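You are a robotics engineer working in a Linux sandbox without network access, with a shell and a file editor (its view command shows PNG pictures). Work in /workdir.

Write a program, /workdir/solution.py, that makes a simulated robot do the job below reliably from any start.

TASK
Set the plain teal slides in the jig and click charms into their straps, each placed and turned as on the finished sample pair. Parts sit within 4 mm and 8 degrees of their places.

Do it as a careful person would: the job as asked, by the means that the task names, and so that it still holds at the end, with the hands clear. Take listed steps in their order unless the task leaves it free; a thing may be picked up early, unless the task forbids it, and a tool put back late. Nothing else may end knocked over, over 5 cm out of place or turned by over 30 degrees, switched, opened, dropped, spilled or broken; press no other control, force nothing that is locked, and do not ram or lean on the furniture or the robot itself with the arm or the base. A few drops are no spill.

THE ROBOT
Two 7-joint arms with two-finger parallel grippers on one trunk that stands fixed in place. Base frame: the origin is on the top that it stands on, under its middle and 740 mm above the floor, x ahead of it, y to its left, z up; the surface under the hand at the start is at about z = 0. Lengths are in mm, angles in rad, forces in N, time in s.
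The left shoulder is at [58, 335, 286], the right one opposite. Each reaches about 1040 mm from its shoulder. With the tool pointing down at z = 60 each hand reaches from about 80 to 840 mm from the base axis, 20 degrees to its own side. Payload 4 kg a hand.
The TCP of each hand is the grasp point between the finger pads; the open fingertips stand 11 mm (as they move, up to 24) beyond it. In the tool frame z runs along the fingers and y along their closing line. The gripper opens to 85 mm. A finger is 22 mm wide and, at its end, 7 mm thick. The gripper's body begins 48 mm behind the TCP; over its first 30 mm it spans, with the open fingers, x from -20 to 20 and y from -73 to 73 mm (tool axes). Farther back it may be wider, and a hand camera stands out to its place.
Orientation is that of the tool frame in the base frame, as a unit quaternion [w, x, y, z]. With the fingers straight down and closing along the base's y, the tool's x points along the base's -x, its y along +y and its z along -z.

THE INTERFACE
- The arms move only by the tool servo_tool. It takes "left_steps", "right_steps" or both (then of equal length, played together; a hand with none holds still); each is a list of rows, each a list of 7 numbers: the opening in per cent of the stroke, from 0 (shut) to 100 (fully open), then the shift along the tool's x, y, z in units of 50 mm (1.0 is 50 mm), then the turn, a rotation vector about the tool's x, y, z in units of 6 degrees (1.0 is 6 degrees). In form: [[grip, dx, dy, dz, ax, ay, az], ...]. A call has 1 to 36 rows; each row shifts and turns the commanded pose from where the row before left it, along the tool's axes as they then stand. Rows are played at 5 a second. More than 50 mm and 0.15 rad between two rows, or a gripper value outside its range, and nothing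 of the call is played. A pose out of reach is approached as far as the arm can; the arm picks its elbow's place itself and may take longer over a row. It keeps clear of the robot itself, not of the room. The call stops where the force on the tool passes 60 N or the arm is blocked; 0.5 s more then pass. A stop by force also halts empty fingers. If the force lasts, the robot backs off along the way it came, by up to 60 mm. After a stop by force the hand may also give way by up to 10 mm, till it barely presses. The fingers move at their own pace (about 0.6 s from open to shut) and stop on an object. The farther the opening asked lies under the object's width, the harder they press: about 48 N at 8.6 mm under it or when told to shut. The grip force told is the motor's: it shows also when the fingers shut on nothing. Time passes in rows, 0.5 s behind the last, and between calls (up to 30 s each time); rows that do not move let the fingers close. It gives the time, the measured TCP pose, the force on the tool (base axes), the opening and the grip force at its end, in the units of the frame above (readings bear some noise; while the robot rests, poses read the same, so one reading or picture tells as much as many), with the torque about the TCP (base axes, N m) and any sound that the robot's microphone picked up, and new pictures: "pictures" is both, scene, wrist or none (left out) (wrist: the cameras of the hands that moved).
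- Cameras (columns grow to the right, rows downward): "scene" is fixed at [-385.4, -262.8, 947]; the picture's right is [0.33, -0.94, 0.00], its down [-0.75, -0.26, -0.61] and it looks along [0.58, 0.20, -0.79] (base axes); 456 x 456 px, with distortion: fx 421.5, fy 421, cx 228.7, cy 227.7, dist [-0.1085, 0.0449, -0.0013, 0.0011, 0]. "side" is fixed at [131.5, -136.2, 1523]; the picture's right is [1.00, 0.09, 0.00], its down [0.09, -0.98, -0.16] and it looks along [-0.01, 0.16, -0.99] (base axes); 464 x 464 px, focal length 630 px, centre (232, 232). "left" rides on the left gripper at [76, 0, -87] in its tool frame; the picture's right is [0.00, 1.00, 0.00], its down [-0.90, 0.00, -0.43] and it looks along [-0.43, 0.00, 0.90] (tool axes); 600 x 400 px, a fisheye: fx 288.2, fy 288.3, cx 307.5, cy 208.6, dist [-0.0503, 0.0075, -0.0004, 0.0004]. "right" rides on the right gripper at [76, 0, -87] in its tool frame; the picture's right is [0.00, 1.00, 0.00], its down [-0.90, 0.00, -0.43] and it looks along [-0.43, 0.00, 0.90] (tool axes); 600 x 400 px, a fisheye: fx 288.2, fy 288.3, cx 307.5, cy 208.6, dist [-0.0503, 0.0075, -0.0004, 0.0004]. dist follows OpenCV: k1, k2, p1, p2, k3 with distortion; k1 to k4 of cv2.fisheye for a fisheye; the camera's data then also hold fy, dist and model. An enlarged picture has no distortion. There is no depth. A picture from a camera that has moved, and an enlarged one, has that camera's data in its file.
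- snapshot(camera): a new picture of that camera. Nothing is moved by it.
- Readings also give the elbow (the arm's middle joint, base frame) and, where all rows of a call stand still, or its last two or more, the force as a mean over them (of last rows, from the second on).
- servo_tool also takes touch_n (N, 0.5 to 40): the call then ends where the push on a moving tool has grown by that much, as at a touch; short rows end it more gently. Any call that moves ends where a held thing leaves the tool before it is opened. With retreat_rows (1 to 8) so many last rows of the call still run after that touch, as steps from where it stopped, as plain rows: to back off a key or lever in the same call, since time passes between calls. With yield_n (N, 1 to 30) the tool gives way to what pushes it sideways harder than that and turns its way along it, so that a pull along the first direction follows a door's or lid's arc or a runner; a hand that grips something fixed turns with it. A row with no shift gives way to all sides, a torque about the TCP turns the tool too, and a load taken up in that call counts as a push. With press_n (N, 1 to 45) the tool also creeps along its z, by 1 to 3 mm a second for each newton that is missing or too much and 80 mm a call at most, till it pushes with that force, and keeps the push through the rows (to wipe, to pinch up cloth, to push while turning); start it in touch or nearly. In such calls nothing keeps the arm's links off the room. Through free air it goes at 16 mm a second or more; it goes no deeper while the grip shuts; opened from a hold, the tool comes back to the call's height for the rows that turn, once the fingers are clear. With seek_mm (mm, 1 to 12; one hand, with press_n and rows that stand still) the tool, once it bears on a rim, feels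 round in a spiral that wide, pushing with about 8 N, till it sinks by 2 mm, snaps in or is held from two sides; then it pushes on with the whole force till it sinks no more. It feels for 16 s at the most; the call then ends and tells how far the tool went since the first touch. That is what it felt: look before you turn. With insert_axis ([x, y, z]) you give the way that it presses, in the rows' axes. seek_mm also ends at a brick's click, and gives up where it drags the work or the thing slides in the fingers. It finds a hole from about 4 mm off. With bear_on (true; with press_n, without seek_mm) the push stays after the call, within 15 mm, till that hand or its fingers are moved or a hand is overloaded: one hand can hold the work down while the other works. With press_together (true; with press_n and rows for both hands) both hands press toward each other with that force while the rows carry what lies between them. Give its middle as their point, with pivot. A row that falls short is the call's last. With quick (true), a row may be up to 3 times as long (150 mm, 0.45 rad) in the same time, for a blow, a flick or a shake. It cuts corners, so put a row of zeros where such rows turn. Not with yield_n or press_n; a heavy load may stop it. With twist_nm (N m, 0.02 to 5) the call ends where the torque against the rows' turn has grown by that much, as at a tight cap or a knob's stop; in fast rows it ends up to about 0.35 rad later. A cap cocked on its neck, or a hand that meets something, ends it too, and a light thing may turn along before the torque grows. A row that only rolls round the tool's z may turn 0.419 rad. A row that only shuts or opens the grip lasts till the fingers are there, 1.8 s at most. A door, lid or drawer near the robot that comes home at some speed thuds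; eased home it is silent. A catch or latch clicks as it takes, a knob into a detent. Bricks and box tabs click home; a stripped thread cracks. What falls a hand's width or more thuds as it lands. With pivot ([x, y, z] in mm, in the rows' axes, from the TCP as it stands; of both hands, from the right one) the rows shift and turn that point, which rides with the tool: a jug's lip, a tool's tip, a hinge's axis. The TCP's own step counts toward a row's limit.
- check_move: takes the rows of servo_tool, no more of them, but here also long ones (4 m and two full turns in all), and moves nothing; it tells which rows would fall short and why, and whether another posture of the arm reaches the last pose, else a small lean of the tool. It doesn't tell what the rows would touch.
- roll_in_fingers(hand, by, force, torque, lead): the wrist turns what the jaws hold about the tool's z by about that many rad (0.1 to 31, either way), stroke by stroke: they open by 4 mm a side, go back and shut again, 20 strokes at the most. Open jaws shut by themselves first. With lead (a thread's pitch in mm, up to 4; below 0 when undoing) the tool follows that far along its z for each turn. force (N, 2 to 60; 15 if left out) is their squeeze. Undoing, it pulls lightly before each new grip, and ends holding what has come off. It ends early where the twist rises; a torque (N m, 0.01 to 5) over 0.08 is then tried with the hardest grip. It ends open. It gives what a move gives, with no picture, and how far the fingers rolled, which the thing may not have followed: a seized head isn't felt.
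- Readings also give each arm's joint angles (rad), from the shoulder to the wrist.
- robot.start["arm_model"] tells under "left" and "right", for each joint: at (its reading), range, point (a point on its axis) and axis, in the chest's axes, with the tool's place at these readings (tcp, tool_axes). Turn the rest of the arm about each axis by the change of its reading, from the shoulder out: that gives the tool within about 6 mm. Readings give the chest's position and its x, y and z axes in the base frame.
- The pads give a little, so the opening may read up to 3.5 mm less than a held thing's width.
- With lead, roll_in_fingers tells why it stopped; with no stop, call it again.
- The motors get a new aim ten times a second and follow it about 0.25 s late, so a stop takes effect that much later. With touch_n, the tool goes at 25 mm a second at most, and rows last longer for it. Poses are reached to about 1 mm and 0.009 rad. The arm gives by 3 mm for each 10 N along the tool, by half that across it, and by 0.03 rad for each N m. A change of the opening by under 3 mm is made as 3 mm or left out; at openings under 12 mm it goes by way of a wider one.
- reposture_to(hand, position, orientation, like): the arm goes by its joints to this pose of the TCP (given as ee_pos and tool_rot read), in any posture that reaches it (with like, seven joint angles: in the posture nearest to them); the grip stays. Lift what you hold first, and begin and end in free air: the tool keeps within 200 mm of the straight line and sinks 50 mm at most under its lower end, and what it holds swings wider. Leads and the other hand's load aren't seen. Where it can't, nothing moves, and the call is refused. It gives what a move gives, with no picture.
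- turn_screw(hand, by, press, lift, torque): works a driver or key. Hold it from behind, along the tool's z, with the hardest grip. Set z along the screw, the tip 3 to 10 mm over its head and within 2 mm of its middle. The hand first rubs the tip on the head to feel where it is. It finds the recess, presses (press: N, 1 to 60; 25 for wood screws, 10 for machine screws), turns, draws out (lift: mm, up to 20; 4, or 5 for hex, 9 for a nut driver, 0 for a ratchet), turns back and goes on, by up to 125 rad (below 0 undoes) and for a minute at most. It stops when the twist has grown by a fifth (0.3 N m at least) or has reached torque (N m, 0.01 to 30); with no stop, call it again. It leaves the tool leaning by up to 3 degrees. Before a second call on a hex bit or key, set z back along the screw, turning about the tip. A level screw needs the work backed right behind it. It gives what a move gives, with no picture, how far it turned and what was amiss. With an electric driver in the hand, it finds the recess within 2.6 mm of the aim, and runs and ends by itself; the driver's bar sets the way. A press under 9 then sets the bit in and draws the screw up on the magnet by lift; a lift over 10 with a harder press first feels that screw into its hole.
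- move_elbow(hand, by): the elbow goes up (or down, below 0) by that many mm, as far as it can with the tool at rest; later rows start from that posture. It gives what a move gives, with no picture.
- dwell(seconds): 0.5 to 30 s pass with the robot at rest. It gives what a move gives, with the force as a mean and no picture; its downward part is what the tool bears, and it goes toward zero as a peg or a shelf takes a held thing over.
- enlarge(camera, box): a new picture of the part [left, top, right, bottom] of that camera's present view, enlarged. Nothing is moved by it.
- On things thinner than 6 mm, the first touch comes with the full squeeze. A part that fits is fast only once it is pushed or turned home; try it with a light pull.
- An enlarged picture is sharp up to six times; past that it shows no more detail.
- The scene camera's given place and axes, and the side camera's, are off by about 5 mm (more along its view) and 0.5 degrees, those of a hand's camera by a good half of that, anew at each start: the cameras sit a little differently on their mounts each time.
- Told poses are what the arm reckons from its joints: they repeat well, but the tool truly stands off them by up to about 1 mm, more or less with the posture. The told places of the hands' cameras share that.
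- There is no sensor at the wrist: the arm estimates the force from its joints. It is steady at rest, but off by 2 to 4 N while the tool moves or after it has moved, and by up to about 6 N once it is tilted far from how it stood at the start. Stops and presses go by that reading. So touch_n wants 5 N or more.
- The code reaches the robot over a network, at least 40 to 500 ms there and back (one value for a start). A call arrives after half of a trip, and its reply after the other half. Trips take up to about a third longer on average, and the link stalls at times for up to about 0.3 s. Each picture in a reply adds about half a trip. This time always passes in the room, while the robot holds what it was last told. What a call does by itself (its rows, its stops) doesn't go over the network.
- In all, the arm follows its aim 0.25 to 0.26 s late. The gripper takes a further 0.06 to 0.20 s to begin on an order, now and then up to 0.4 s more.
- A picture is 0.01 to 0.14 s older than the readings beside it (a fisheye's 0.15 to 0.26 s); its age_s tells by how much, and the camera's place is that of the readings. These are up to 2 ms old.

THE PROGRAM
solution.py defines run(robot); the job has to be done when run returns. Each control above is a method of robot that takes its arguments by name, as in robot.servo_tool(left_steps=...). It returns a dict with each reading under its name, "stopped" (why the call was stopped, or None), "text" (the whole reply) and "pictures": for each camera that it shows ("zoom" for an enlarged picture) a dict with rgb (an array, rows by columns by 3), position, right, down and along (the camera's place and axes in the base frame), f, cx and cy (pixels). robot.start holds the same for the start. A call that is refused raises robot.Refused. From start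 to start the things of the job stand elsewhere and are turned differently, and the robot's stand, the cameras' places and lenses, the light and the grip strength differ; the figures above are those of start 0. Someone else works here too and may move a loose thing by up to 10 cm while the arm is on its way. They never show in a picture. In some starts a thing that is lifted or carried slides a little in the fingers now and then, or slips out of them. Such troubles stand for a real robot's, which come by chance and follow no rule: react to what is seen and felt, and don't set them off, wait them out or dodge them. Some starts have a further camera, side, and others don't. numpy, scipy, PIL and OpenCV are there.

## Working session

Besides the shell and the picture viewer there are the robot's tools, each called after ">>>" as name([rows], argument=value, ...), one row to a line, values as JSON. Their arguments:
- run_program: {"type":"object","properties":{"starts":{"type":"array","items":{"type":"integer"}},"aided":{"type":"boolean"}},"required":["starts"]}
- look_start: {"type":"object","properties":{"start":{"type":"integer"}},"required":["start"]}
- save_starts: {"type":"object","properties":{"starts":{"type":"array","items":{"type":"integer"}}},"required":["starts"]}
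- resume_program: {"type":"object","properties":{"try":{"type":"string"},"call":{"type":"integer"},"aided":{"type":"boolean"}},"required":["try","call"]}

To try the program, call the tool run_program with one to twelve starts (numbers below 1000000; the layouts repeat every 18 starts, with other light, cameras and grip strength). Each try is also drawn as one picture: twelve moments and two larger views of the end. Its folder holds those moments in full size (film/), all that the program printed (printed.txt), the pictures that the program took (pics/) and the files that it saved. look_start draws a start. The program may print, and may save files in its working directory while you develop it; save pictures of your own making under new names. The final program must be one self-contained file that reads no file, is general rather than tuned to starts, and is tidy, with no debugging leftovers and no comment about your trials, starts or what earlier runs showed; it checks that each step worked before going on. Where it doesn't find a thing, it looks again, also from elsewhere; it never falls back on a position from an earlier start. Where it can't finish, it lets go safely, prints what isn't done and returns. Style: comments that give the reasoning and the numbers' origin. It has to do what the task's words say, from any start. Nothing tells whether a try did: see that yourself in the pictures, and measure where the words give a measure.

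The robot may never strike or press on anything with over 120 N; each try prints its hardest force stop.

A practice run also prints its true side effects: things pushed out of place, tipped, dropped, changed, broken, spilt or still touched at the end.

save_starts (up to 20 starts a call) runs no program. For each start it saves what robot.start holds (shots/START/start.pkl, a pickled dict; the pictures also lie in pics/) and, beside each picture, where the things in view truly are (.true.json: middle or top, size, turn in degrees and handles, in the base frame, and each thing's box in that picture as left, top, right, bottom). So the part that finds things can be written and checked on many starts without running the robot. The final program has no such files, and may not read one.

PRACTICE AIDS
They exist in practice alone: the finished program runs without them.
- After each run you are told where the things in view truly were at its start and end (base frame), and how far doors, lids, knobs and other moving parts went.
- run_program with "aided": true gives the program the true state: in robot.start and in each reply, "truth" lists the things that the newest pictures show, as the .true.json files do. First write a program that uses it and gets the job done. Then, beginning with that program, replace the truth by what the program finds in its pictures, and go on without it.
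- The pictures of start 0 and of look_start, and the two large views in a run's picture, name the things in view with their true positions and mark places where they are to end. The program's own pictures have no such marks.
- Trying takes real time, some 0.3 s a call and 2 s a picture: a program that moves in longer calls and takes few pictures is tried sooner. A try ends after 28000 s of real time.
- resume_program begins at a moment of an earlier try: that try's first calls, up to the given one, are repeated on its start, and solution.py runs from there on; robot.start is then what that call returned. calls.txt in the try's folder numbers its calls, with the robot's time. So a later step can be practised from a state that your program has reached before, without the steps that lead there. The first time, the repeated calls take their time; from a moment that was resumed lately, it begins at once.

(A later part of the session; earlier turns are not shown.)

```bash
cd /workdir && cat dev/p3_vision.py
```

```text
# ---------------------------------------------------------------------------------------------
# Pictures
# ---------------------------------------------------------------------------------------------

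def camera_pose(picture):
    axes = np.column_stack([picture[k] for k in ("right", "down", "along")])
    return pose_of(Rotation.from_matrix(axes).as_matrix(), picture["position"])


class View:
    """An enlarged (so undistorted) picture, with the pose of the camera that took it."""

    def __init__(self, picture, pose):
        self.rgb = cv2.GaussianBlur(picture["rgb"].astype(np.float32), (0, 0), 0.7)
        self.f, self.centre = picture["f"], np.array([picture["cx"], picture["cy"]]) - 0.5
        self.pose = pose

    @property
    def eye(self):
        return pos(self.pose)

    def pixel(self, points):
        local = (points - self.eye) @ rot(self.pose)
        return local[..., :2] / np.maximum(local[..., 2:], 1e-3) * self.f + self.centre

    def ray(self, pixel):
        return unit(rot(self.pose) @ np.r_[pixel - self.centre, self.f])

    def shows(self, points):
        uv = self.pixel(points)
        return np.all((uv > 2) & (uv < np.array(self.rgb.shape[1::-1]) - 3), -1)

    def colours(self, points):
        """The picture's colours at a two-dimensional array of points."""
        uv = self.pixel(points).astype(np.float32)
        return cv2.remap(self.rgb, uv[..., 0], uv[..., 1], cv2.INTER_LINEAR,
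                         borderMode=cv2.BORDER_REPLICATE)

    @cached_property
    def white(self):
        """The table's colour; in a wide view, that is most of what is light."""
        sound = self.rgb[self.rgb.max(2) < 250]     # burnt-out spots have lost their colour
        return np.median(sound[sound.min(1) >= np.percentile(sound.min(1), 60)], 0)

    def hsv(self, points):
        """Hue (-60 to 300 degrees), saturation and brightness, measured against the table."""
        rgb = self.colours(points) / self.white * self.shows(points)[..., None]
        hue, saturation, brightness = cv2.split(cv2.cvtColor(rgb.astype(np.float32), cv2.COLOR_RGB2HSV))
        return (hue + 60) % 360 - 60, saturation, brightness


class EdgeMap:
    """How near each spot of a picture is to an edge, for eight directions, in coarse cells."""

    BORDER = 12     # empty cells round it, so that shifted outlines stay inside

    def __init__(self, view, cell):
        self.view, self.cell = view, cell       # cell: in pixels
        fine = cv2.resize(view.rgb, None, fx=3 / cell, fy=3 / cell, interpolation=cv2.INTER_AREA)
        gx, gy = (cv2.Scharr(fine, cv2.CV_32F, *d) / 16 for d in ((1, 0), (0, 1)))
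        xx, xy, yy = (np.mean(a * b, 2) for a, b in ((gx, gx), (gx, gy), (gy, gy)))
        strength = np.hypot(xx - yy, 2 * xy)
        angle, strength = np.arctan2(2 * xy, xx - yy) + np.pi, strength / (strength + 9 ** 2)
        layers = []
        for k in range(8):
            layer = strength * np.maximum(np.cos(angle - k * np.pi / 4), 0) ** 2
            layer = cv2.GaussianBlur(cv2.dilate(layer, np.ones((3, 3))), (0, 0), 1.2)
            layers.append(np.pad(layer[1::3, 1::3], self.BORDER))
        self.layers = np.array(layers, np.float32)

    def match(self, points, directions, reach):
        """Slides each set of edges by up to reach cells; gives its best score and shift (px)."""
        uv = self.view.pixel(points)
        du, dv = np.moveaxis(self.view.pixel(points + directions) - uv, -1, 0)
        layer = np.round(np.arctan2(dv, du) * 8 / np.pi).astype(int) % 8
        width = 2 * reach + 1
        windows = sliding_window_view(self.layers, (width, width), (1, 2))
        corner = np.floor((uv + 0.5) / self.cell).astype(int) + self.BORDER - reach
        u, v = np.moveaxis(np.clip(corner, 0, np.array(windows.shape[2:0:-1]) - 1), -1, 0)
        total = sum(windows[layer[:, i], v[:, i], u[:, i]] for i in range(u.shape[1]))
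        total = total.reshape(len(points), -1) / u.shape[1]
        best = total.argmax(1)
        return total.max(1), (np.column_stack([best % width, best // width]) - reach) * self.cell


def meeting_point(views, pixels):
    """The point nearest to one ray from each view."""
    across = [np.eye(3) - np.outer(ray, ray) for ray in map(View.ray, views, pixels)]
    return np.linalg.solve(sum(across), sum(a @ view.eye for a, view in zip(across, views)))


def find_edges(view, points, directions, reach):
    """Looks across each expected edge for a step in colour, up to reach mm away.

    Returns the direction searched, the step's offset along it, and its contrast in grey levels.
    """
    across = unit(np.cross(points - view.eye, directions))
    pixel = np.median(norm(points - view.eye)) / view.f
    step = max(reach / 10, 0.7 * pixel)
    n = max(3, round(reach / step))
    s = np.arange(-n - 1, n + 2) * step
    line = points[:, None] + across[:, None] * s[:, None]
    profile = sum(view.colours(line + directions[:, None] * k * step) for k in (-1.5, 0, 1.5)) / 3
    contrast = norm(profile[:, 2:] - profile[:, :-2]) / 3 ** 0.5
    peak = (contrast[:, 1:-1] >= contrast[:, :-2]) & (contrast[:, 1:-1] >= contrast[:, 2:])
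    nearness = np.exp(-(s[2:-2] / (n * step)) ** 2)
    k = np.argmax(peak * contrast[:, 1:-1] / (contrast[:, 1:-1] + 15) * nearness, 1) + 1
    i = np.arange(len(points))
    a, b, c = contrast[i, k - 1], contrast[i, k], contrast[i, k + 1]
    offset = s[k + 1] + step * np.clip((c - a) / np.maximum(4 * b - 2 * a - 2 * c, 1e-6), -1, 1)
    return across, offset, b * peak[i, k - 1] * view.shows(points)


def fit_pose(edges, views, pose, reaches, doubt=(20, 1.0), prior=None):
    """Moves a pose until the thing's edges lie on those in the pictures.

    edges(view, pose) gives the edges that this view should show, in the thing's frame.  The
    search narrows by reaches (mm).  doubt is how far the prior pose may be off (mm, rad; one
    number each, or one per axis).  Returns the pose and the share of the edges that was found.
    """
    prior = pose if prior is None else prior
    stiffness = np.r_[np.ones(3) / np.square(doubt[0]), np.ones(3) / np.square(doubt[1])]
    share = 0.0
    for reach in reaches:
        rows, offsets, weights = [], [], []
        for view in views:
            e = edges(view, pose)
            if len(e) < 4:
                continue
            points = carry(pose, e[:, :3])
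            across, offset, contrast = find_edges(view, points, e[:, 3:] @ rot(pose).T, reach)
            rows.append(np.hstack([across, np.cross(points - pos(pose), across)]))
            offsets.append(offset)
            weights.append(contrast ** 2 / (contrast ** 2 + 5 ** 2))    # grain gives 1 to 3 levels
        if not rows:
            return pose, 0.0
        J, b, w0 = np.vstack(rows), np.concatenate(offsets), np.concatenate(weights)
        back = np.r_[pos(prior) - pos(pose), rotvec(rot(prior) @ rot(pose).T)]
        x = np.zeros(6)
        for scale in reach * np.array([0.8, 0.4, 0.3]):
            w = w0 / (1 + ((b - J @ x) / scale) ** 2) ** 2 / max(scale, 0.3) ** 2
            x = np.linalg.solve(J.T * w @ J + np.diag(stiffness), J.T @ (w * b) + stiffness * back)
        share = np.mean((w0 > 0.4) & (np.abs(b - J @ x) < reach / 2))
        pose = pose_of(from_rotvec(x[3:]) @ rot(pose), pos(pose) + x[:3])
    return pose, share


def mount_error(view, gap):
    """Where a hand's camera really sits, from how it sees its own pads; and how well they fit.

    The view has the camera's told pose in the tool frame.  That is off by some millimetres, most
    of all along the line of sight.
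    """
    edges, near = pad_edges(gap), EdgeMap(view, view.f / 130)
    offsets = grid(*[np.arange(-n, n + 0.1, step) for n, step in ((8, 0.8), (8, 0.8), (16, 2))])
    offsets = offsets @ rot(view.pose).T
    score = near.match(edges[::2, :3] + offsets[:, None], edges[::2, 3:], 0)[0]
    fits = [fit_pose(lambda *_: edges, [view], shift(*offset), (1, 0.6, 0.4, 0.4), (6, 0.008), np.eye(4))
            for offset in offsets[np.argsort(-score)[:12]]]
    pads, share = max(fits, key=lambda fit: fit[1])
    return inv(pads @ view.pose) @ view.pose, share


def search_flat(edges, view, centre, z):
    """Tries a thing that stands level at height z at all turns near a point; the best fit first."""
    yaws = rad(np.arange(0, 360, 3))
    poses = flat_pose(*centre[:2], z, yaws)
    e, distance = edges(view, poses[0]), norm(view.eye - centre)
    near = EdgeMap(view, 3 * view.f / distance)
    score, by = near.match(carry(poses, e[:, :3]), carry(pose_of(rot(poses)), e[:, 3:]), 8)
    fits = []
    for _ in range(4):
        i = np.argmax(score)
        ray = view.ray(view.pixel(centre) + by[i])
        pose = moved(poses[i], view.eye + ray * (centre - view.eye)[2] / ray[2] - centre)
        fits.append(fit_pose(edges, [view], pose, (6, 4, 2.5, 1.5, 1.5), ((20, 20, 0.01), (1e-4, 1e-4, 0.2))))
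        score[np.abs(wrap(yaws - yaws[i])) < rad(12)] = 0
    return sorted(fits, key=lambda fit: -fit[1])


def search_charm(shape, views, centre, upright=False):
    """Tries a shape in all attitudes within 8 mm of a point; gives the likeliest fits."""
    R, total, spots = shape.attitudes, 0, []
    if upright:
        R = turn(EZ, rad(np.arange(0, 360, 10)))
    for view in views:
        e = shape.looks[np.argmax((view.eye - centre) @ R @ SIGHTS.T, 1)]
        near = EdgeMap(view, view.f / norm(view.eye - centre))
        score, by = near.match(carry(pose_of(R, centre), e[..., :3]), carry(pose_of(R), e[..., 3:]), 8)
        total, spots = total + score, spots + [by + view.pixel(centre)]
    fits = []
    for _ in range(2 if upright else 8):
        i = np.argmax(total)
        pose = pose_of(R[i], meeting_point(views, [spot[i] for spot in spots]) - R[i] @ MIDDLE)
        fits.append(fit_pose(shape.edges, views, pose, (2.5, 1.5, 1, 0.6)))
        total[np.einsum("nij,ij->n", R, R[i]) > 1 + 2 * np.cos(rad(25))] = 0
    return fits
```

```bash
cd /workdir && cat dev/p4_motion.py dev/p5_things.py
```

```text
# ---------------------------------------------------------------------------------------------
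# The room and the arms.  The robot keeps clear of itself but not of the room, and it falls short
# without a word at a joint's limit, so every move is first tried on a model.
# ---------------------------------------------------------------------------------------------

class Trouble(Exception):
    """A step did not work."""


class Solid:
    """Something to keep clear of: a box in its own frame, unless distance is overridden."""

    def __init__(self, pose, low, high):
        self.pose, self.low, self.high = pose, np.array(low, float), np.array(high, float)

    def distance(self, points):
        return box_distance(points, self.low, self.high)

    def distance_to(self, points, far=60.0):
        """Distance of points in the base frame; more than far is not reckoned."""
        middle = carry(self.pose, (self.low + self.high)[None] / 2)
        near = np.all(np.abs(points - middle) < np.abs(rot(self.pose)) @ (self.high - self.low) / 2 + far, 1)
        d = np.full(len(points), float(far))
        if near.any():
            d[near] = self.distance((points[near] - pos(self.pose)) @ rot(self.pose))
        return np.minimum(d, far)


class Rod(Solid):
    """An upright or leaning cylinder between two points."""

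    def __init__(self, start, end, radius):
        axis = np.subtract(end, start, dtype=float)
        lean = turn(np.cross(EZ, axis) + 1e-6 * EX, np.arccos(unit(axis)[2]))
        super().__init__(pose_of(lean, start), (-radius, -radius, 0), (radius, radius, norm(axis)))

    def distance(self, points):
        radial = np.column_stack([norm(points[:, :2]), np.zeros(len(points)), points[:, 2]])
        return box_distance(radial, self.low, self.high)


class Room:
    """All that stands on the table, whose top is at z = 0.

    What has not been looked at may be in the way.  So the hands keep above other work, except among
    the things that were found and where the table was seen to be bare; and the arms keep inside a
    fence round those things, short of any wall.
    """

    OTHER_WORK = 100.0      # a little over the sign, the tallest thing of this job
    BORDER = 60.0           # room taken to be free round what was found
    CELL = 10               # mm a cell on the map of the free table
    CELLS = np.moveaxis(np.mgrid[-400:1000:CELL, -1000:1000:CELL, :1], 0, -1)[:, :, 0]

    def __init__(self):
        self.solids = [Rod((0, 0, 0), (0, 0, 48), 56), Rod((0, 0, 0), (0, 0, 105), 42),    # post,
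                       Solid(np.eye(4), (-115, -32, 70), (78, 32, 107)),                   # bracket
                       Rod((-6, 0, 100), (-144, 0, 731), 34)]                              # and mast
        self.found = np.array([[1e4, 1e4], [-1e4, -1e4]])       # low and high corner
        self.fence = np.array([[-300.0, -480], [640, 480]])     # the robot's own place
        self.free = np.zeros(self.CELLS.shape[:2], np.float32)  # how far each cell is inside the free table

    @staticmethod
    def widen(corners, points):
        corners[:] = (np.minimum(corners[0], points[:, :2].min(0) - Room.BORDER),
                      np.maximum(corners[1], points[:, :2].max(0) + Room.BORDER))

    def set_free(self, cells):
        self.free = self.CELL * cv2.distanceTransform(np.uint8(cells | (self.free > 0)), cv2.DIST_L2, 0)

    def add(self, solid):
        self.solids.append(solid)
        for corners in (self.found, self.fence):
            self.widen(corners, carry(solid.pose, grid(*zip(solid.low, solid.high))))
        self.set_free(box_distance(self.CELLS[..., :2], *self.found) < 0)
        return solid

    def distance(self, points, without=(), far=50.0):
        """Distance of points from the nearest solid."""
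        flat = np.asfortranarray(points.reshape(-1, 3))
        d = [solid.distance_to(flat, far) for solid in self.solids if solid not in without]
        return reduce(np.minimum, d).reshape(points.shape[:-1])

    def clearance(self, balls, without=(), enough=16.0):
        """The least room round each set of balls; a ball is [x, y, z, radius]."""
        x, y, z, radius = np.moveaxis(balls, -1, 0)
        (x0, y0), (x1, y1) = self.fence
        cell = np.moveaxis((balls[..., :2] - self.CELLS[0, 0, :2]) / self.CELL + 0.5, -1, 0).astype(int)
        free = self.free.take(np.ravel_multi_index(cell, self.free.shape, mode="clip"))
        other_work = np.where(free > 0, np.maximum(free, z - self.OTHER_WORK), z - self.OTHER_WORK)
        solids = self.distance(balls[..., :3], without, enough + radius.max())
        return (reduce(np.minimum, (z, x - x0, x1 - x, y - y0, y1 - y, other_work, solids)) - radius).min(-1)


def carry_balls(T, balls):
    points = carry(T, balls[:, :3])
    return np.concatenate([points, np.broadcast_to(balls[:, 3:], points.shape[:-1] + (1,))], -1)


def gripper_distance(points, gap):
    """Distance of points in a tool's frame from its hand."""
    return np.min([Rod((0, 0, -230), (0, 0, -102), 40).distance_to(points, 200)]
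                  + [box_distance(points, *box) for box in gripper_boxes(gap)], 0)


def euler_zyz(M):
    return (np.arctan2(M[:, 1, 2], M[:, 0, 2]), np.arccos(np.clip(M[:, 2, 2], -1, 1)),
            np.arctan2(M[:, 2, 1], -M[:, 2, 0]))


class Arm:
    """Kinematics of a ball-hinge-ball arm that points straight up when all joints read zero."""

    def __init__(self, model, chest):
        self.at = np.array(model["at"])
        self.low, self.high = np.transpose(model["range"])
        # Tighter limits keep the ball joints from winding up; a stretched elbow is weak and inexact.
        self.low[1:5], self.high[[2, 4]] = (0, -1.8, 0.3, -2.2), (1.8, 2.2)
        self.axis = unit(np.array(model["axis"]) @ rot(chest).T)
        self.point = carry(chest, np.array(model["point"]))
        axes = Rotation.from_matrix(np.transpose(model["tool_axes"])).as_matrix()
        self.tool = chest @ pose_of(axes, model["tcp"])
        tool, axis, point = (x[0] for x in self.forward(np.zeros((1, 7))))
        self.upright, self.sign = rot(tool), np.sign(axis[range(7), [2, 1, 2, 1, 2, 1, 2]])
        self.shoulder = np.r_[point[0, :2], point[1, 2]]
        self.upper, self.fore, self.wrist = np.diff([*point[1::2, 2], tool[2, 3]])

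    def forward(self, q):
        """For rows of joint angles: the tool's pose, the joints' axes and points on these."""
        R = turn(self.axis, q - self.at)
        T = pose_of(R, self.point - np.einsum("njab,jb->nja", R, self.point))
        for i in range(1, 7):
            T[:, i] = T[:, i - 1] @ T[:, i]
        axes, points = (np.einsum("njab,jb->nja", rot(T), v) for v in (self.axis, self.point))
        return T[:, 6] @ self.tool, axes, points + pos(T)

    def settle(self, q, goals, steps):
        """Goes to the goals by the least joint motion, as the robot does between two rows.

        Also returns whether they were reached.
        """
        for _ in range(steps):
            tool, axes, points = self.forward(q)
            error = np.hstack([(pos(goals) - pos(tool)) / 300, rotvec(rot(goals) @ np.swapaxes(rot(tool), 1, 2))])
            J = np.concatenate([np.cross(axes, pos(tool)[:, None] - points) / 300, axes], 2)
            damped = np.swapaxes(J, 1, 2) @ J + 1e-4 * np.eye(6)
            q = q + (J @ np.linalg.solve(damped, error[..., None]))[..., 0]
        return q, np.abs(error).max(1) < 3e-3

    def slack(self, q):
        """How far (rad) the joints are from their limits."""
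        return np.minimum(q - self.low, self.high - q).min(1)

    def posture(self, goals, twist=0.0):
        """Joint angles with the elbow at its highest place, and their slack.

        The wrist can make each turn in two ways.  It takes the one in which the forearm's twist is
        nearer to the given one.
        """
        span = pos(goals) - goals[:, :3, 2] * self.wrist - self.shoulder
        d, u = norm(span), unit(span)
        out = unit(EZ - u * u[:, 2:])
        a, b = self.upper, self.fore
        rise = np.arccos(np.clip((a * a + d * d - b * b) / (2 * a * d), -1, 0.999))[:, None]
        bend = np.arccos(np.clip((d * d - a * a - b * b) / (2 * a * b), -1, 0.999))
        z, y = u * np.cos(rise) + out * np.sin(rise), np.cross(out, u)
        upper = np.stack([np.cross(y, z), y, z], 2)
        wrist = np.swapaxes(upper @ turn(EY, bend), 1, 2) @ rot(goals) @ self.upright.T
        azimuth = np.arctan2(u[:, 1], u[:, 0])
        q = np.column_stack([azimuth, np.arccos(u[:, 2]) - rise[:, 0], 0 * d, bend, *euler_zyz(wrist)]) * self.sign
        q, reached = self.settle(q, goals, 4)
        both = wrap(np.array([q, q * (1, 1, 1, 1, 1, -1, 1) + (0, 0, 0, 0, np.pi, 0, np.pi)]))
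        slack = np.where(reached, [self.slack(way) for way in both], -1)
        pick = (np.abs(both[..., 4] - twist) + 9 * (slack < 0)).argmin(0), np.arange(len(q))
        return both[pick], slack[pick]

    def follow(self, q, path):
        """The present posture and those that the arm will take, as far as it can keep to a path."""
        postures, least = [q], min(0.03, self.slack(q[None])[0] - 0.005)
        for goal in path:
            q, reached = self.settle(postures[-1][None], goal[None], 4)
            if not reached[0] or self.slack(q)[0] < least:
                break
            postures.append(q[0])
        return np.array(postures)

    def joints(self, q):
        """Where the shoulder, elbow, wrist and flange are."""
        tool, axes, _ = self.forward(q)
        elbow = self.shoulder + axes[:, 2] * self.sign[2] * self.upper
        wrist, flange = (pos(tool) - tool[:, :3, 2] * back for back in (self.wrist, 190))
        return np.stack([np.broadcast_to(self.shoulder, elbow.shape), elbow, wrist, flange], 1)

    def links(self, q):
        """Balls that cover the arm down to its flange; the links are about 100 mm thick."""
        joints = self.joints(q)
        s = np.linspace(0, 1, 8)[:, None, None, None]
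        centres = np.swapaxes(joints[:, :-1] * (1 - s) + joints[:, 1:] * s, 0, 1)
        radii = np.broadcast_to(np.array([[60], [52], [48]]), centres.shape[:-1] + (1,))
        return np.concatenate([centres, radii], -1).reshape(len(q), -1, 4)


def between(start, goal, s):
    swing = from_rotvec(s * rotvec(rot(goal) @ rot(start).T))
    return pose_of(swing @ rot(start), pos(start) + s * (pos(goal) - pos(start)))


def straight(start, goal, step):
    """Poses along a straight line, one per row; rows may take 50 mm and 0.15 rad at the most."""
    off = inv(start) @ goal
    n = max(1, int(np.ceil(max(norm(pos(off)) / step, norm(rotvec(rot(off))) / 0.1))))
    return between(start, goal, np.arange(1, n + 1)[:, None] / n)


def spaced(poses, step, twist):
    """A curved path cut into even rows."""
    swing = norm(rotvec(rot(poses[1:]) @ rot(inv(poses[:-1]))))
    run = np.r_[0, np.cumsum(np.maximum(norm(np.diff(pos(poses), axis=0)) / step, swing / twist) + 1e-6)]
    s = np.linspace(0, run[-1], int(np.ceil(run[-1])) + 1)[1:]
    places = np.column_stack([np.interp(s, run, c) for c in pos(poses).T])
    return pose_of(Slerp(run, Rotation.from_matrix(rot(poses)))(s).as_matrix(), places)


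class Link:
    """The robot, its newest readings, and the number of snaps that it has heard."""

    def __init__(self, robot):
        self.robot, self.state, self.snaps = robot, dict(robot.start), 0

    def call(self, control, **arguments):
        try:
            reply = getattr(self.robot, control)(**arguments)
        except self.robot.Refused as refusal:
            raise Trouble(f"{control} was refused: {refusal}") from None
        self.state.update(reply)
        self.snaps += bool(re.search(r"heard:.*(snap|click)", reply["text"]))
        return reply


class Hand(Solid):
    """One arm with its gripper and camera."""

    def __init__(self, link, room, name):
        self.link, self.room, self.name = link, room, name
        start = link.state
        chest = pose_of(Rotation.from_matrix(np.transpose(start["chest axes"])).as_matrix(),
                        start["chest position"])
        self.arm = Arm(start["arm_model"][name], chest)
        # Parked, the arm stands tall with the hand hanging down, so that the other can pass under it.
        self.berths = np.array([(0, 0.25, 0, 0.6, 0, 1.8, roll) for roll in np.arange(-2, 2.1, 0.5)])
        shoulder, elbow = self.arm.joints(self.berths)[0, :2]
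        self.stand = [Rod(shoulder * (1, 1, 0), shoulder + 45 * EZ, 47), Rod(shoulder, elbow, 60)]
        self.low, self.high = np.array([(-56, -76, -230), (98, 76, 25)])
        self.aim, self.opening = self.pose, STROKE      # as last commanded
        self.load, self.grasp = None, None      # what it holds, and that thing's pose in the tool
        self.width = 0.0                        # of that thing, between the fingers
        self.lens = link.call("snapshot", camera=name)["pictures"][name]
        self.mount = inv(self.pose) @ camera_pose(self.lens)
        self.mount_error = np.eye(4)
        room.solids += [self, *self.stand]
        room.widen(room.fence, np.vstack([carry(self.pose, gripper_skin(STROKE)[:, :3]),
                                          *(self.arm.joints(self.q[None])[0] + y * EY for y in (-30, 30))]))

    def read(self, what):
        return np.array(self.link.state[f"{self.name}_{what}"], float)

    @property
    def pose(self):
        return pose_of(Rotation.from_quat(np.roll(self.read("tool_rot"), -1)).as_matrix(),
                       self.read("ee_pos"))

    @property
    def q(self):
        return self.read("joint angles")

    @property
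    def gap(self):
        return float(self.read("finger_gap"))

    def distance(self, points):
        return gripper_distance(points, self.gap)

    def distance_to(self, points, far=60.0):
        balls = self.arm.links(self.q[None])[0]
        return np.minimum(super().distance_to(points, far), (cdist(points, balls[:, :3]) - balls[:, 3]).min(1))

    # ---- trying a move on the model

    def clearance(self, poses, without=()):
        """Room round the hand and its load at each of these poses."""
        balls = gripper_skin(round(self.gap))
        if self.load and self.load not in without:
            balls = np.vstack([balls, at_height(carry(self.grasp, self.load.skin), 0)])
        return self.room.clearance(carry_balls(poses, balls), (self, self.load, *without))

    def arm_clearance(self, postures, without=()):
        return self.room.clearance(self.arm.links(postures), (self, *self.stand, self.load, *without))

    def postures(self, goals, without=()):
        """For each goal the arm's posture, and its slack; that is -1 if the arm has no room."""
        q, slack = self.arm.posture(goals)
        return q, np.where(self.arm_clearance(q, without) > 10, slack, -1)

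    def rows(self, path):
        """A path as rows for servo_tool: steps from the commanded pose, in the tool's own axes."""
        poses = np.concatenate([[self.aim], path])
< truncated lines 308-340 >
...self.clearance(spaced(poses, 20, 0.1)).min() > margin:
                    yield spaced(poses, 40, 0.125)

    def leg(self, goal):
        """A whole path to a pose, or else the part of one that gets the joints nearest; or None."""
        parts, (posture,) = [], self.arm.posture(goal[None], self.q[4] / 2)[0]
        for path in self.routes(goal, posture):
            postures = self.foresee(path)
            if len(postures) == len(path) and self.allowed(path):
                return path
            if n := len(postures) * 2 // 3:
                parts.append((norm(postures[n - 1] - posture), path[:n]))
        for left, part in sorted(parts, key=lambda item: item[0])[:4]:
            if left < norm(self.q - posture) - 0.15 and self.allowed(part):
                return part
        return None

    # ---- moving

    def play(self, path, rest=0, **options):
        """Takes the tool through poses, one per row, and returns why it stopped, if it did.

        Rows count from the commanded pose, which isn't told.  The tool comes to rest about half
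        a millimetre beside it, differently each time, so one reading corrects it only in part.
        """
        rows = self.rows([*path, *[path[-1]] * rest])
        for first in range(0, len(rows), 36):
            steps = {f"{self.name}_steps": rows[first:first + 36]}
            stopped = self.link.call("servo_tool", **steps, **options)["stopped"]
            if stopped:
                break
        if stopped or "press_n" in options or self.error(path[-1]) > 3:
            self.aim = self.pose
        elif not np.allclose(path[-1], self.aim):
            self.aim = between(path[-1], self.pose, 0.3)
        if self.load:
            self.load.pose = self.pose @ self.grasp
        if stopped and "left the tool" in stopped:
            self.load = None
            raise Trouble(f"something slipped out of the {self.name} hand")
        return stopped

    def error(self, goal):
        """How far off a pose the tool is, in mm; a turn counts as at 50 mm from its axis."""
        off = inv(goal) @ self.pose
        return max(norm(pos(off)), 50 * norm(rotvec(rot(off))))

    def go_straight(self, goal, step=20.0):
        """A short move through free air."""
        stopped = self.play(straight(self.aim, goal, step), rest=1)
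        if stopped or self.error(goal) > 3:
            raise Trouble(f"the {self.name} hand fell short ({stopped})")

    def feel_to(self, goal):
        """A slow move that ends at a touch; returns how far short of the goal that was.

        8 N is twice the error of the force reading on the move.
        """
        self.play(straight(self.aim, goal, 3), rest=1, touch_n=8)
        return self.error(goal)

    def set_opening(self, opening):
        self.opening = float(np.clip(opening, 0, STROKE))
        self.play(self.aim[None], rest=3)

    def let_go(self, opening):
        self.load = None
        self.set_opening(opening)

    def raise_elbow(self):
        """Turning the tool makes the elbow drift aside; this brings it back on top."""
        top = self.arm.posture(self.pose[None])[0]
        drop = np.diff(self.arm.joints(np.vstack([self.q, top]))[:, 1, 2])[0]
        if drop > 8 and self.arm_clearance(top)[0] > 0:
            self.link.call("move_elbow", hand=self.name, by=float(drop))
            self.aim = self.pose

    def head_for(self, goal):
        """Goes to a pose, in several legs if the elbow would drift into something; False if stuck."""
        for _ in range(4):
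            if (path := self.leg(goal)) is None:
                break
            stopped = self.play(path, rest=1)
            if stopped or self.error(path[-1]) > 6:
                raise Trouble(f"the {self.name} hand did not get there ({stopped})")
            self.raise_elbow()
            if np.allclose(path[-1], goal, atol=0.01):
                return True
        return False

    def travel(self, goal):
        """Goes to a pose in free air; if need be, by way of an easy posture over the table."""
        (posture,), (slack,) = self.arm.posture(goal[None])
        if slack < 0.035 or self.arm_clearance(posture[None])[0] < 5:
            raise Trouble(f"the {self.name} hand can't reach a pose")
        if self.head_for(goal):
            return
        for roll in (self.q[6], (self.q[6] + posture[6]) / 2, posture[6]):
            easy = (np.clip((self.q[0] + posture[0]) / 2, 0.2, 0.9), 0.4, 0, 1.8, 0, 0.95, np.clip(roll, -2.3, 2.3))
            if self.head_for(self.arm.forward(np.array([easy]))[0][0]) and self.head_for(goal):
                return
        raise Trouble(f"the {self.name} hand finds no way")

    @property
    def parked(self):
        return norm(pos(self.pose) - pos(self.arm.forward(self.berths)[0][0])) < 20

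    def unwind(self, posture):
        """An arm may start with its shoulder turned over, which only a move by the joints undoes."""
        way = np.linspace(self.q, posture, 20)
        tools = self.arm.forward(way)[0]
        if min(self.clearance(tools).min(), self.arm_clearance(way).min()) > 5:
            self.link.call("reposture_to", hand=self.name, position=pos(tools[-1]).tolist(), like=posture.tolist(),
                           orientation=np.roll(Rotation.from_matrix(rot(tools[-1])).as_quat(), 1).tolist())
            self.aim = self.pose

    def park(self):
        cost = np.abs(self.berths[:, 6] - self.q[6]) + 0.9 * np.abs(self.berths[:, 6])
        for posture in self.berths[np.argsort(cost)[:4]]:
            with suppress(Trouble):
                if self.q[1] < 0:
                    self.unwind(posture)
                if not self.parked:
                    self.travel(self.arm.forward(posture[None])[0][0])

    # ---- seeing

    def enlarge(self, point, radius):
        """An enlarged picture of a ball that is given in the tool frame."""
        local = carry(inv(self.mount), point[None])[0]
        angle = np.arctan2(norm(local[:2]), local[2])
        bent = angle * np.polyval([*self.lens["dist"][::-1], 1], angle ** 2)
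        centre = unit(local[:2]) * bent * self.lens["f"] + (self.lens["cx"], self.lens["cy"])
        half = max(8, self.lens["f"] * np.arctan(radius / norm(local)))
        size = np.array(self.lens["rgb"].shape[1::-1])
        box = np.r_[np.clip(centre - half, 0, size - 16), np.clip(centre + half, 16, size)]
        return self.link.call("enlarge", camera=self.name,
                              box=[int(x) for x in box])["pictures"]["zoom"]

    def look(self, point, radius):
        picture = self.enlarge(carry(inv(self.pose), point[None])[0], radius)
        return View(picture, camera_pose(picture) @ self.mount_error)

    def viewpoints(self, point, radius, distance, others=()):
        """Tool poses that show a ball from that distance, the handiest first.

        They look from at least 27 degrees beside the other views, and keep the hand above whatever
        has not been found yet.  The fingers begin 14 degrees
        under the picture's middle, and the picture ends 36 degrees above it.
        """
        half = deg(np.arctan(radius / distance))
        offs = rad([-10] if half > 15 else [half - 31, -8, 16 - half])
        rays = turn(EX, -offs) @ EZ @ rot(self.mount).T
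        leans = [np.eye(3)] + [turn((*axis, 0), rad(lean)) for lean in (20, 40) for axis in circle(1, n=8)]
        yaws = turn(EZ, yaw_of(self.pose @ pose_of(DOWN)) + np.arange(12) * np.pi / 6)
        R = np.repeat((np.array(leans)[:, None] @ yaws @ DOWN).reshape(-1, 3, 3), len(rays), 0)
        sight = (R @ np.resize(rays, (len(R), 3))[..., None])[..., 0]
        poses = pose_of(R, point - sight * distance - R @ pos(self.mount))
        q, slack = self.postures(poses)
        cost = np.where(slack > 0.2, 0.5 * np.abs(q - self.q).sum(1) + 3 * np.arccos(-sight[:, 2]), np.inf)
        cost[carry(poses, gripper_boxes(STROKE)[:, 1])[..., 2].min(1) < Room.OTHER_WORK] = np.inf
        for view in others:
            cost[sight @ unit(point - view.eye) > np.cos(rad(27))] = np.inf
        for i in np.argsort(cost)[:np.isfinite(cost).sum()]:
            line = point - sight[i] * np.arange(radius + 20, distance, 12.0)[:, None]
            skin = carry_balls(poses[i], gripper_skin(STROKE))
            if (self.room.distance(line, (self,)).min() > 12 and self.clearance(poses[i]) > 13
                    and skin[:, 2].min() > Room.OTHER_WORK):
                yield poses[i]

    def inspect(self, point, radius, distance, others=()):
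        """Goes where a ball can be seen, and takes an enlarged picture of it."""
        if self.opening < STROKE and not self.load:
            self.set_opening(STROKE)
        for farther in (1, 1.35):
            for pose in islice(self.viewpoints(point, radius, distance * farther, others), 3):
                with suppress(Trouble):
                    self.travel(pose)
                    return self.look(point, radius)
        raise Trouble(f"the {self.name} hand finds no place to look from")

    def calibrate(self):
        """Finds where the camera really sits; at their stop the pads' distance is known best."""
        if self.gap < STROKE - 1:
            self.set_opening(STROKE)
        picture = self.enlarge(np.array([5, 0, -6.0]), 56)
        error, share = mount_error(View(picture, inv(self.pose) @ camera_pose(picture)), STROKE)
        if share > 0.85:
            self.mount_error = error
        return share > 0.85


# ---------------------------------------------------------------------------------------------
# The things of the job: their bulk, and the edges that they show
# ---------------------------------------------------------------------------------------------

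MAT = 3.0       # thickness of the mat under the sample pair


def rectangle(x, y):
    return np.array([(x, y), (-x, y), (-x, -y), (x, -y)])


def rings(centres, radius):
    return edges_of([at_height(circle(radius), 0) + centre for centre in centres], 0.8)


class Charm(Solid):
    def __init__(self, shape, pose):
        super().__init__(pose, (-13, -13, -PEG), (13, 13, HEAD + EMBLEM))
        self.shape, self.skin = shape, shape.skin
        self.distance, self.edges = shape.distance, shape.edges
        self.name = f"{shape.name} charm"


class Slide(Solid):
    FEET = {1: "LEFT", -1: "RIGHT"}     # by side: the sign of y in the jig's frame
    FOOTBED, LIP = 21.0, 28.0

    def __init__(self, pose, side=1):
        super().__init__(pose, (-108, -44, 0), (108, 44, STRAP_TOP))
        self.side, self.name = side, f"{self.FEET[side].lower()} slide"
        self.squash = 1.0       # a grip shortens it by this factor, about the strap's middle
        self.sole, heading = along(FOOT.border(SOLE) * (1, side), 3)
        self.outward = unit(heading[:, ::-1] * (side, -side))
        self.skin = np.vstack([at_height(self.sole[::4], z) for z in (0, self.LIP)])
        self.strap = np.vstack([rings(HOLES, HOLE_RADIUS),
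                                edges_of([at_height([(x, -28), (x, 28)], STRAP_TOP)
                                          for x in STRAP_ENDS], 2, closed=False)])

    def distance(self, points):
        inward = FOOT.distance(points[:, :2] * (1, self.side)) - SOLE
        top = np.where(inward < -12, self.FOOTBED, self.LIP)
        strap = box_distance(points, (STRAP_ENDS[0], -44, 0), (STRAP_ENDS[1], 44, STRAP_TOP))
        return np.minimum(np.maximum(inward, points[:, 2] - top), strap)

    def edges(self, view, pose):
        """The sole's outline is its rounded lip, or its foot where the wall faces the camera."""
        eye = carry(inv(pose), view.eye[None])[0]
        facing = np.sum(self.outward * (eye[:2] - self.sole), 1) > 0
        sole = np.column_stack([self.sole, np.where(facing, 5, 23),
                                at_height(self.outward[:, ::-1] * (-1, 1), 0)])
        x_at_strap = sole[:, 0] + (eye[0] - sole[:, 0]) * (STRAP_TOP - sole[:, 2]) / (eye[2] - sole[:, 2])
        spans = np.sort([sole[:, 0], x_at_strap], 0)
        e = np.vstack([self.strap, sole[(spans[1] < STRAP_ENDS[0] - 5) | (spans[0] > STRAP_ENDS[1] + 5)]])
        e[:, 0] += (1 - self.squash) * (np.mean(STRAP_ENDS) - e[:, 0])
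        return e

    def read_foot(self, view):
        """The side, from the word printed across the heel (32 by 8 mm); None if there is none."""
        place = at_height(grid(np.arange(-74, -91, -0.25), np.arange(21, -21, -0.25)), self.FOOTBED)
        ink = -view.colours(carry(self.pose, place).reshape(68, -1, 3))[..., 1]
        ink -= cv2.GaussianBlur(ink, (0, 0), 10)

        def likeness(word):
            letters = cv2.putText(np.zeros((120, 400), np.uint8), word, (10, 90), 0, 3, 255, 11)
            x, y, w, h = cv2.boundingRect(letters)
            letters = cv2.resize(letters[y:y + h, x:x + w], (128, 32), interpolation=cv2.INTER_AREA)
            return cv2.matchTemplate(ink, letters.astype(np.float32), cv2.TM_CCOEFF_NORMED).max()

        # The right word gives about 0.8, the other one less than 0.3.
        return next((side for side, word in self.FEET.items() if likeness(word) > 0.55), None)


class Jig(Solid):
    """A 9 mm board with a 5 mm rim round each pocket; x towards the toes."""

    TOP, RIM_TOP, RIM_WIDTH, POCKET = 9.0, 14.0, 7.0, 53.0

    def __init__(self, pose):
        super().__init__(pose, (-122, -120, 0), (122, 120, self.RIM_TOP))

    def rims(self, level):
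        return [at_height((FOOT.border(level) + (0, self.POCKET)) * (1, side), self.RIM_TOP - 1)
                for side in Slide.FEET]

    def edges(self, *_):
        """The edges are bevelled, so they show a little inside the bulk."""
        return edges_of([at_height(rectangle(121.3, 119.3), self.TOP), *self.rims(-0.7), *self.rims(-7.3)], 4)

    def pocket(self, side):
        return self.pose @ shift(0, side * self.POCKET, self.TOP)

    def distance(self, points):
        xy = np.column_stack([points[:, 0], np.abs(points[:, 1]) - self.POCKET])
        rim = np.abs(FOOT.distance(xy) + self.RIM_WIDTH / 2) - self.RIM_WIDTH / 2
        return np.minimum(box_distance(points, self.low, (*self.high[:2], self.TOP)),
                          np.maximum(rim, points[:, 2] - self.RIM_TOP))


class Rack(Solid):
    """A block with ten holes, in which a charm stands upright."""

    TOP = 14.0
    HOLES = at_height(grid(np.arange(-100, 101, 50), (-25, 25)), TOP)

    def __init__(self, pose):
        super().__init__(pose, (-128, -55, 0), (128, 55, self.TOP))

    def edges(self, *_):
        return np.vstack([edges_of([at_height(rectangle(*self.high[:2]), self.TOP)], 4),
                          rings(self.HOLES, 3.6)])


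class Sign(Solid):
    """A tent card.  Only its red word stands out, so this covers it facing either way."""

    def __init__(self, pose):
        super().__init__(pose, (-86, -52, 0), (86, 52, 95))

    def distance(self, points):
        slope = 0.94 * (np.abs(points[:, 1]) - self.high[1]) + 0.34 * points[:, 2]
        return np.maximum(super().distance(points), slope)
```

```bash
cd /workdir && sed -n 300,345p dev/p4_motion.py; echo ------; cat dev/p6_survey.py
```

```text
    def postures(self, goals, without=()):
        """For each goal the arm's posture, and its slack; that is -1 if the arm has no room."""
        q, slack = self.arm.posture(goals)
        return q, np.where(self.arm_clearance(q, without) > 10, slack, -1)

    def rows(self, path):
        """A path as rows for servo_tool: steps from the commanded pose, in the tool's own axes."""
        poses = np.concatenate([[self.aim], path])
        steps = inv(poses[:-1]) @ poses[1:]
        return np.column_stack([np.full(len(path), 100 * self.opening / STROKE),
                                pos(steps) / 50, deg(rotvec(rot(steps))) / 6]).tolist()

    def foresee(self, path):
        """The postures on a path, as far as the arm can follow it clear of the room."""
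        postures = self.arm.follow(self.q, path)
        room = self.arm_clearance(postures)
        return postures[1:np.argmax(np.r_[room < min(0, room[0] - 1), True])]

    def allowed(self, path):
        """Whether the robot itself finds nothing against a path."""
        rows = self.rows(path[::-(len(path) // 36 + 1)][::-1])
        return "fall short" not in self.link.call("check_move", **{f"{self.name}_steps": rows})["text"]

    def routes(self, goal, posture):
        """Paths to a pose on which the hand and its load stay clear, the lowest first.

        The tool turns as it would if the joints went evenly to the given posture, so that none
        of them is asked to pass its limit.  Near either end it may follow its own axis.
        """
        start, s = self.aim, np.linspace(0, 1, 21)[:, None]
        swing = self.arm.forward(self.q + s * (posture - self.q))[0]
        swing[0], swing[-1] = start, goal
        margin = min(12, self.clearance(np.array([start, goal])).min() - 1)
        for back, floor in product((0, 70), (0, 60, 90, 130, 180, 260, 340)):
            ends = swing @ shift(0, 0, -back)
            for places in (pos(ends[0]) + s * (pos(ends[-1]) - pos(ends[0])), pos(ends)):
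                if 0 < floor < places[:, 2].min():
                    continue
                lifted = pose_of(rot(swing), np.maximum(places, (-np.inf, -np.inf, floor)))
                poses = np.concatenate([[start, ends[0]], lifted, [ends[-1], goal]])
                if self.clearance(spaced(poses, 20, 0.1)).min() > margin:
                    yield spaced(poses, 40, 0.125)

    def leg(self, goal):
        """A whole path to a pose, or else the part of one that gets the joints nearest; or None."""
        parts, (posture,) = [], self.arm.posture(goal[None], self.q[4] / 2)[0]
------


# ---------------------------------------------------------------------------------------------
# Finding things.  Colour and size suggest a place; a close look then has to confirm it.
# ---------------------------------------------------------------------------------------------

FINE, COARSE = 2, 4     # mm a cell, on the maps for charms and for larger things


def colour(hue=(-60, 300), saturation=(0, 1), brightness=(0.3, 9)):
    """A test for a range of colours, as View.hsv gives them."""
    return lambda *hsv: np.all([(low <= c) & (c <= high) for c, (low, high)
                                in zip(hsv, (hue, saturation, brightness))], 0)


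TABLE = colour(saturation=(0, 0.25), brightness=(0.55, 9))


def flower_like(hue, saturation, brightness):
    """A flower has just the table's colour.  Its yellow eye tells it best; else the shadow round it."""
    def around(image, radius):
        return np.array([np.roll(image, by, (0, 1)) for by in np.round(circle(radius / FINE, n=12)).astype(int)])

    white = TABLE(hue, saturation, brightness)
    eye = colour((20, 55), (0.5, 1), (0.45, 9))(hue, saturation, brightness) & (around(white, 7.5).mean(0) > 0.9)
    shadow = around(cv2.erode(brightness, np.ones((3, 3))), 12)
    depth = np.minimum(np.median(around(brightness, 6), 0) - np.sort(shadow, 0)[-3],
                       np.median(around(brightness, 20) - shadow, 0))
    shaded = np.clip(depth / 0.15, 0, 0.85) * (cv2.blur(np.float32(saturation < 0.25), (7, 7)) > 0.9)
    return cv2.dilate(np.maximum(eye, shaded * (around(white, 6).mean(0) > 0.9)), np.ones((5, 5)))


# How a thing looks from above: the colour, size and height of what stands out, the score that
# it usually gets, and how far that part is at least from any other thing.
Cue = namedtuple("Cue", "name test size z usual room")
CUES = {cue.name: cue for cue in (
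    Cue("jig", colour((25, 46), (0.22, 0.56)), (244, 240), Jig.TOP, 0.75, 40),
    Cue("rack", colour(saturation=(0, 0.3), brightness=(0.22, 0.6)), (256, 110), Rack.TOP, 0.9, 40),
    Cue("slide", colour((150, 200), (0.28, 1)), (216, 84), 30, 0.65, 25),
    Cue("sign", colour((-25, 15), (0.15, 1), (0.4, 9)), (124, 24), 68, 0.58, 40),
    Cue("heart", colour((-12, 9), (0.58, 1), (0.42, 9)), (16, 16), 10, 0.55, 3),
    Cue("flower", flower_like, (10, 10), 12, 1.0, 3),
    Cue("star", colour((36, 60), (0.56, 1)), (16, 16), 10, 0.4, 3),
    Cue("fish", colour((10, 29), (0.58, 1)), (14, 14), 10, 0.7, 3))}


@lru_cache(maxsize=None)
def matches(view, cue):
    """Rows [x, y, z, yaw, score], the best first.

    The score is the share of the cue's colour inside its size, less the share round it.
    """
    cell = FINE if cue.name in SHAPES else COARSE
    xs, ys = np.arange(-100, 900, cell), np.arange(-900, 900, cell)
    places = at_height(grid(xs, ys), cue.z)
    mask = cue.test(*view.hsv(places.reshape(len(xs), -1, 3))).astype(np.float32)
    half = np.array(cue.size) / 2
    n = int((norm(half) + 12) / cell)
    offsets = grid(*[np.arange(-n, n + 1) * cell] * 2)
    yaws, scores = rad(np.arange(0, 180, 6) if cell == COARSE else [0]), []
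    for yaw in yaws:
        d = box_distance(offsets @ turn(EZ, yaw)[:2, :2], -half, half).reshape(2 * n + 1, -1)
        inside, around = d <= 0, (d > 3) & (d < 12)
        scores.append(cv2.filter2D(mask, -1, inside / inside.sum() - around / around.sum()).ravel())
    rows = np.column_stack([places, yaws[np.argmax(scores, 0)], np.max(scores, 0) / cue.usual])
    rows = rows[rows[:, 4] > 0.25]
    return rows[np.argsort(-rows[:, 4])[:3000]]


class Missing(Trouble):
    """A thing was looked for everywhere in vain."""


class Survey:
    """Looks for things with the hand cameras, and enters them in the room."""

    # Looks that together cover what the hands can reach; each shows 400 mm of the table.
    TILES = at_height(grid((110, 400, 690), np.arange(-600, 601, 300)), 0)

    def __init__(self, room, hands):
        self.room, self.hands = room, hands
        self.bases = []     # things that a charm may lie on; the jig comes first
        self.start_afresh()

    def start_afresh(self):
        """Once a thing has moved, the old pictures mislead."""
        self.views, self.refuted, self.tiles = [], {}, {}
        matches.cache_clear()

    def make_way(self, hand):
        for other in self.hands:
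            if other is not hand and not other.load:
                other.park()

    def look(self, point, radius, distance, count=1, others=()):
        """Pictures of a ball from as many directions, by the hand that has it easier."""
        def effort(hand):
            return abs(norm((point - hand.arm.shoulder)[:2]) - 400) + 120 * hand.parked

        for hand in sorted(self.hands, key=effort):
            with suppress(Trouble):
                self.make_way(hand)
                views = []
                for _ in range(count):
                    views.append(hand.inspect(point, radius, distance, [*others, *views]))
                return views
        raise Trouble("neither hand can look at a place")

    def scan(self, point, radius, distance, others=()):
        """A wide look that is kept for the search.  It also shows where the table is bare."""
        view, = self.look(point, radius, distance, others=others)
        self.views.append(view)
        self.room.set_free(TABLE(*view.hsv(Room.CELLS)))
        return view

    def unexplained(self, view, cue, rows):
        """The matches that no known thing accounts for, and their lines of sight from the top down."""
        sight = (view.eye - rows[:, :3]) / (view.eye[2] - cue.z)
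        rays = rows[:, None, :3] + sight[:, None] * (np.arange(100, 9, -5) - cue.z)[:, None]
        bases = self.bases if cue.name in SHAPES else self.bases[:1] if cue.name == "slide" else ()
        free = self.room.distance(rays, (*self.hands, *bases)).min(1) > cue.room if len(rows) else []
        return rows[free], rays[free]

    def suggest(self, cue, least, near, reach):
        """The best match in any view that is still open, as a point and a yaw; or None."""
        best, score = None, least
        for view in self.views:
            rows = matches(view, cue)
            rows = rows[(rows[:, 4] > score) & (norm(rows[:, :2] - near[:2]) < reach)]
            for point in self.refuted.setdefault(cue, []):
                rows = rows[norm(rows[:, :2] - point[:2]) > max(14, cue.size[0] / 2)]
            rows, rays = self.unexplained(view, cue, rows)
            if len(rows):
                point, (yaw, score) = rows[0, :3], rows[0, 3:]
                for base in self.bases if cue.name in SHAPES else ():   # it may lie on one of these
                    if (d := base.distance_to(rays[0])).min() < 1:
                        point = max(point, rays[0, np.argmax(d < 7)], key=lambda p: p[2])
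                best = point, yaw
        return best

    def find(self, name, confirm, near):
        """Looks about until confirm(point, yaw) accepts a suggestion, and returns what that gives.

        It takes the nearest tiles one by one, less choosy with each, and then the first of them
        again from other directions.
        """
        cue, order = CUES[name], np.argsort(norm(self.TILES - near))
        for step, tile in enumerate([*order[:9], *order[:4], None]):
            for _ in range(2 if step < 3 else 1):
                if spot := self.suggest(cue, max(0.35, 0.75 - 0.08 * step), near, 470 + 20 * step):
                    with suppress(Trouble):
                        return confirm(*spot)
                    self.refuted[cue].append(spot[0])
            if step == 8:
                self.refuted[cue] = []
            taken = self.tiles.setdefault(tile, [])
            if tile is not None and len(taken) <= step // 9:
                with suppress(Trouble):
                    taken.append(self.scan(self.TILES[tile], 200, 450, taken))
        raise Missing(f"no {name} is to be seen")

    def closer(self, name, point, others=()):
        """A close look at a large thing, and the best match in it."""
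        cue = CUES[name]
        radius = max(140, norm(np.array(cue.size)) / 2 + 25)
        view = self.scan(point, radius, 2.2 * radius, others)
        rows = matches(view, cue)
        rows, _ = self.unexplained(view, cue, rows[norm(rows[:, :2] - point[:2]) < cue.size[0] / 2])
        if not len(rows):
            raise Trouble(f"no {name} there")
        return view, rows[0]

    def fit_flat(self, name, edges, point, others=()):
        """The poses in which a large thing may stand there, on the table or on the jig."""
        view, match = self.closer(name, point, others)
        on_jig = name == "slide" and self.bases[0].distance_to(match[None, :3] * (1, 1, 0)) < 1
        return view, search_flat(edges, view, match[:3], Jig.TOP if on_jig else 0)

    def jig_at(self, point, _):
        """Other work has a jig too, but this one's rims are white."""
        jig = Jig(np.eye(4))
        view, ((jig.pose, share), *_) = self.fit_flat("jig", jig.edges, point)
        _, saturation, brightness = view.hsv(carry(jig.pose, np.array(jig.rims(-jig.RIM_WIDTH / 2))))
        if share < 0.6 or np.median(saturation) > 0.25 or np.median(brightness) < 0.55:
            raise Trouble("not the jig")
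        self.bases.append(jig)
        return self.room.add(jig)

    def rack_at(self, point, _):
        rack = Rack(np.eye(4))
        view, ((rack.pose, share), *_) = self.fit_flat("rack", rack.edges, point)
        if share < 0.5 or not view.shows(carry(rack.pose, rack.edges()[:, :3])).all():
            raise Trouble("not the rack")
        heads = carry(rack.pose, rack.HOLES + HEAD * EZ)[:, None] + at_height(circle(6), 0)
        _, saturation, brightness = view.hsv(heads)
        rack.taken = np.mean((saturation > 0.35) | (brightness > 0.75), 1) > 0.4
        self.bases.append(rack)
        return self.room.add(rack)

    def slide_at(self, point, _):
        """A slide is known by the word on its heel; a finished one has charms over its holes."""
        views = []
        for _ in range(2):      # a steep look may hide the word behind the strap or the lip
            view, fits = self.fit_flat("slide", Slide(np.eye(4)).edges, point, views)
            views.append(view)
            for pose, _ in fits:
                if side := Slide(pose).read_foot(view):
                    slide = Slide(pose, side)
                    heads = carry(pose, HOLES + HEAD * EZ)[:, None] + at_height(circle(6), 0)
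                    slide.finished = np.mean(CUES["slide"].test(*view.hsv(heads))) < 0.4
                    return self.room.add(slide)
        raise Trouble("not a slide")

    def sign_at(self, point, _):
        """The red word has to be on white, and to show at the same place from two directions."""
        view, first = self.closer("sign", point)
        _, second = self.closer("sign", first[:3], [view])
        sign = Sign(flat_pose(*(first[:2] + second[:2]) / 2, 0, first[3]))
        _, saturation, _ = view.hsv(carry(sign.pose, at_height(along(rectangle(72, 20), 4)[0], first[2]))[None])
        note("sign", first, second, np.median(saturation))
        if norm(first[:2] - second[:2]) > 15 or np.median(saturation) > 0.2:
            raise Trouble("not the sign")
        return self.room.add(sign)

    def may_rest(self, shape, pose):
        """Whether a charm could be there: on something, and not in the table or in another charm."""
        skin, others = carry(pose, shape.skin), (*self.hands, *self.bases)
        return (skin[:, 2].min() > -2.5 and min(skin[:, 2].min(), self.room.distance(skin).min()) < 2.5
                and self.room.distance(carry(pose, MIDDLE[None]), others) > 2)

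    def charm_at(self, shape, point):
        """Two close views give a charm's pose; colour puts its middle up to 12 mm off."""
        views, fits = self.look(point, 32, 225, 2), [(None, 0)]
        for centre in point + at_height([(0, 0), *circle(9, n=5)], 0):
            fits += [fit for fit in search_charm(shape, views, centre) if self.may_rest(shape, fit[0])]
            pose, share = max(fits, key=lambda fit: fit[1])
            if share > 0.75:
                break
        note("charm", shape.name, point, round(share, 2), *(() if pose is None else (pos(pose), pose[:3, 2])))
        if share < 0.5:     # chance gives up to 0.4
            raise Trouble(f"no {shape.name} there")
        return self.room.add(Charm(shape, pose))

    def look_at_strap(self, slide):
        return self.look(carry(slide.pose, HOLES).mean(0), 46, 200, 2)

    def read_sample(self, sample):
        """For each hole: the charm's shape, and its pose on the slide."""
        views, charms = self.look_at_strap(sample), []
        for point in carry(sample.pose, HOLES + MIDDLE + MAT * EZ):
            share, charm = max(((share, Charm(shape, pose)) for shape in SHAPES.values()
                                for pose, share in search_charm(shape, views, point, upright=True)),
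                               key=lambda fit: fit[0])
            note("sample", charm, round(share, 2), pos(charm.pose), deg(yaw_of(charm.pose)).round(1))
            if share < 0.5:
                raise Trouble("a charm on the sample can't be made out")
            charms.append(charm)
        # The row of its charms tells the slide's turn better than its outline does.
        places = np.array([pos(self.room.add(charm).pose) for charm in charms])
        (xx, xy), (yx, yy) = (HOLES - HOLES.mean(0)).T[:2] @ places[:, :2]
        yaw = np.arctan2(xy - yx, xx + yy)
        return [(charm.shape, flat_pose(*hole, yaw_of(charm.pose) - yaw)) for charm, hole in zip(charms, HOLES)]
```

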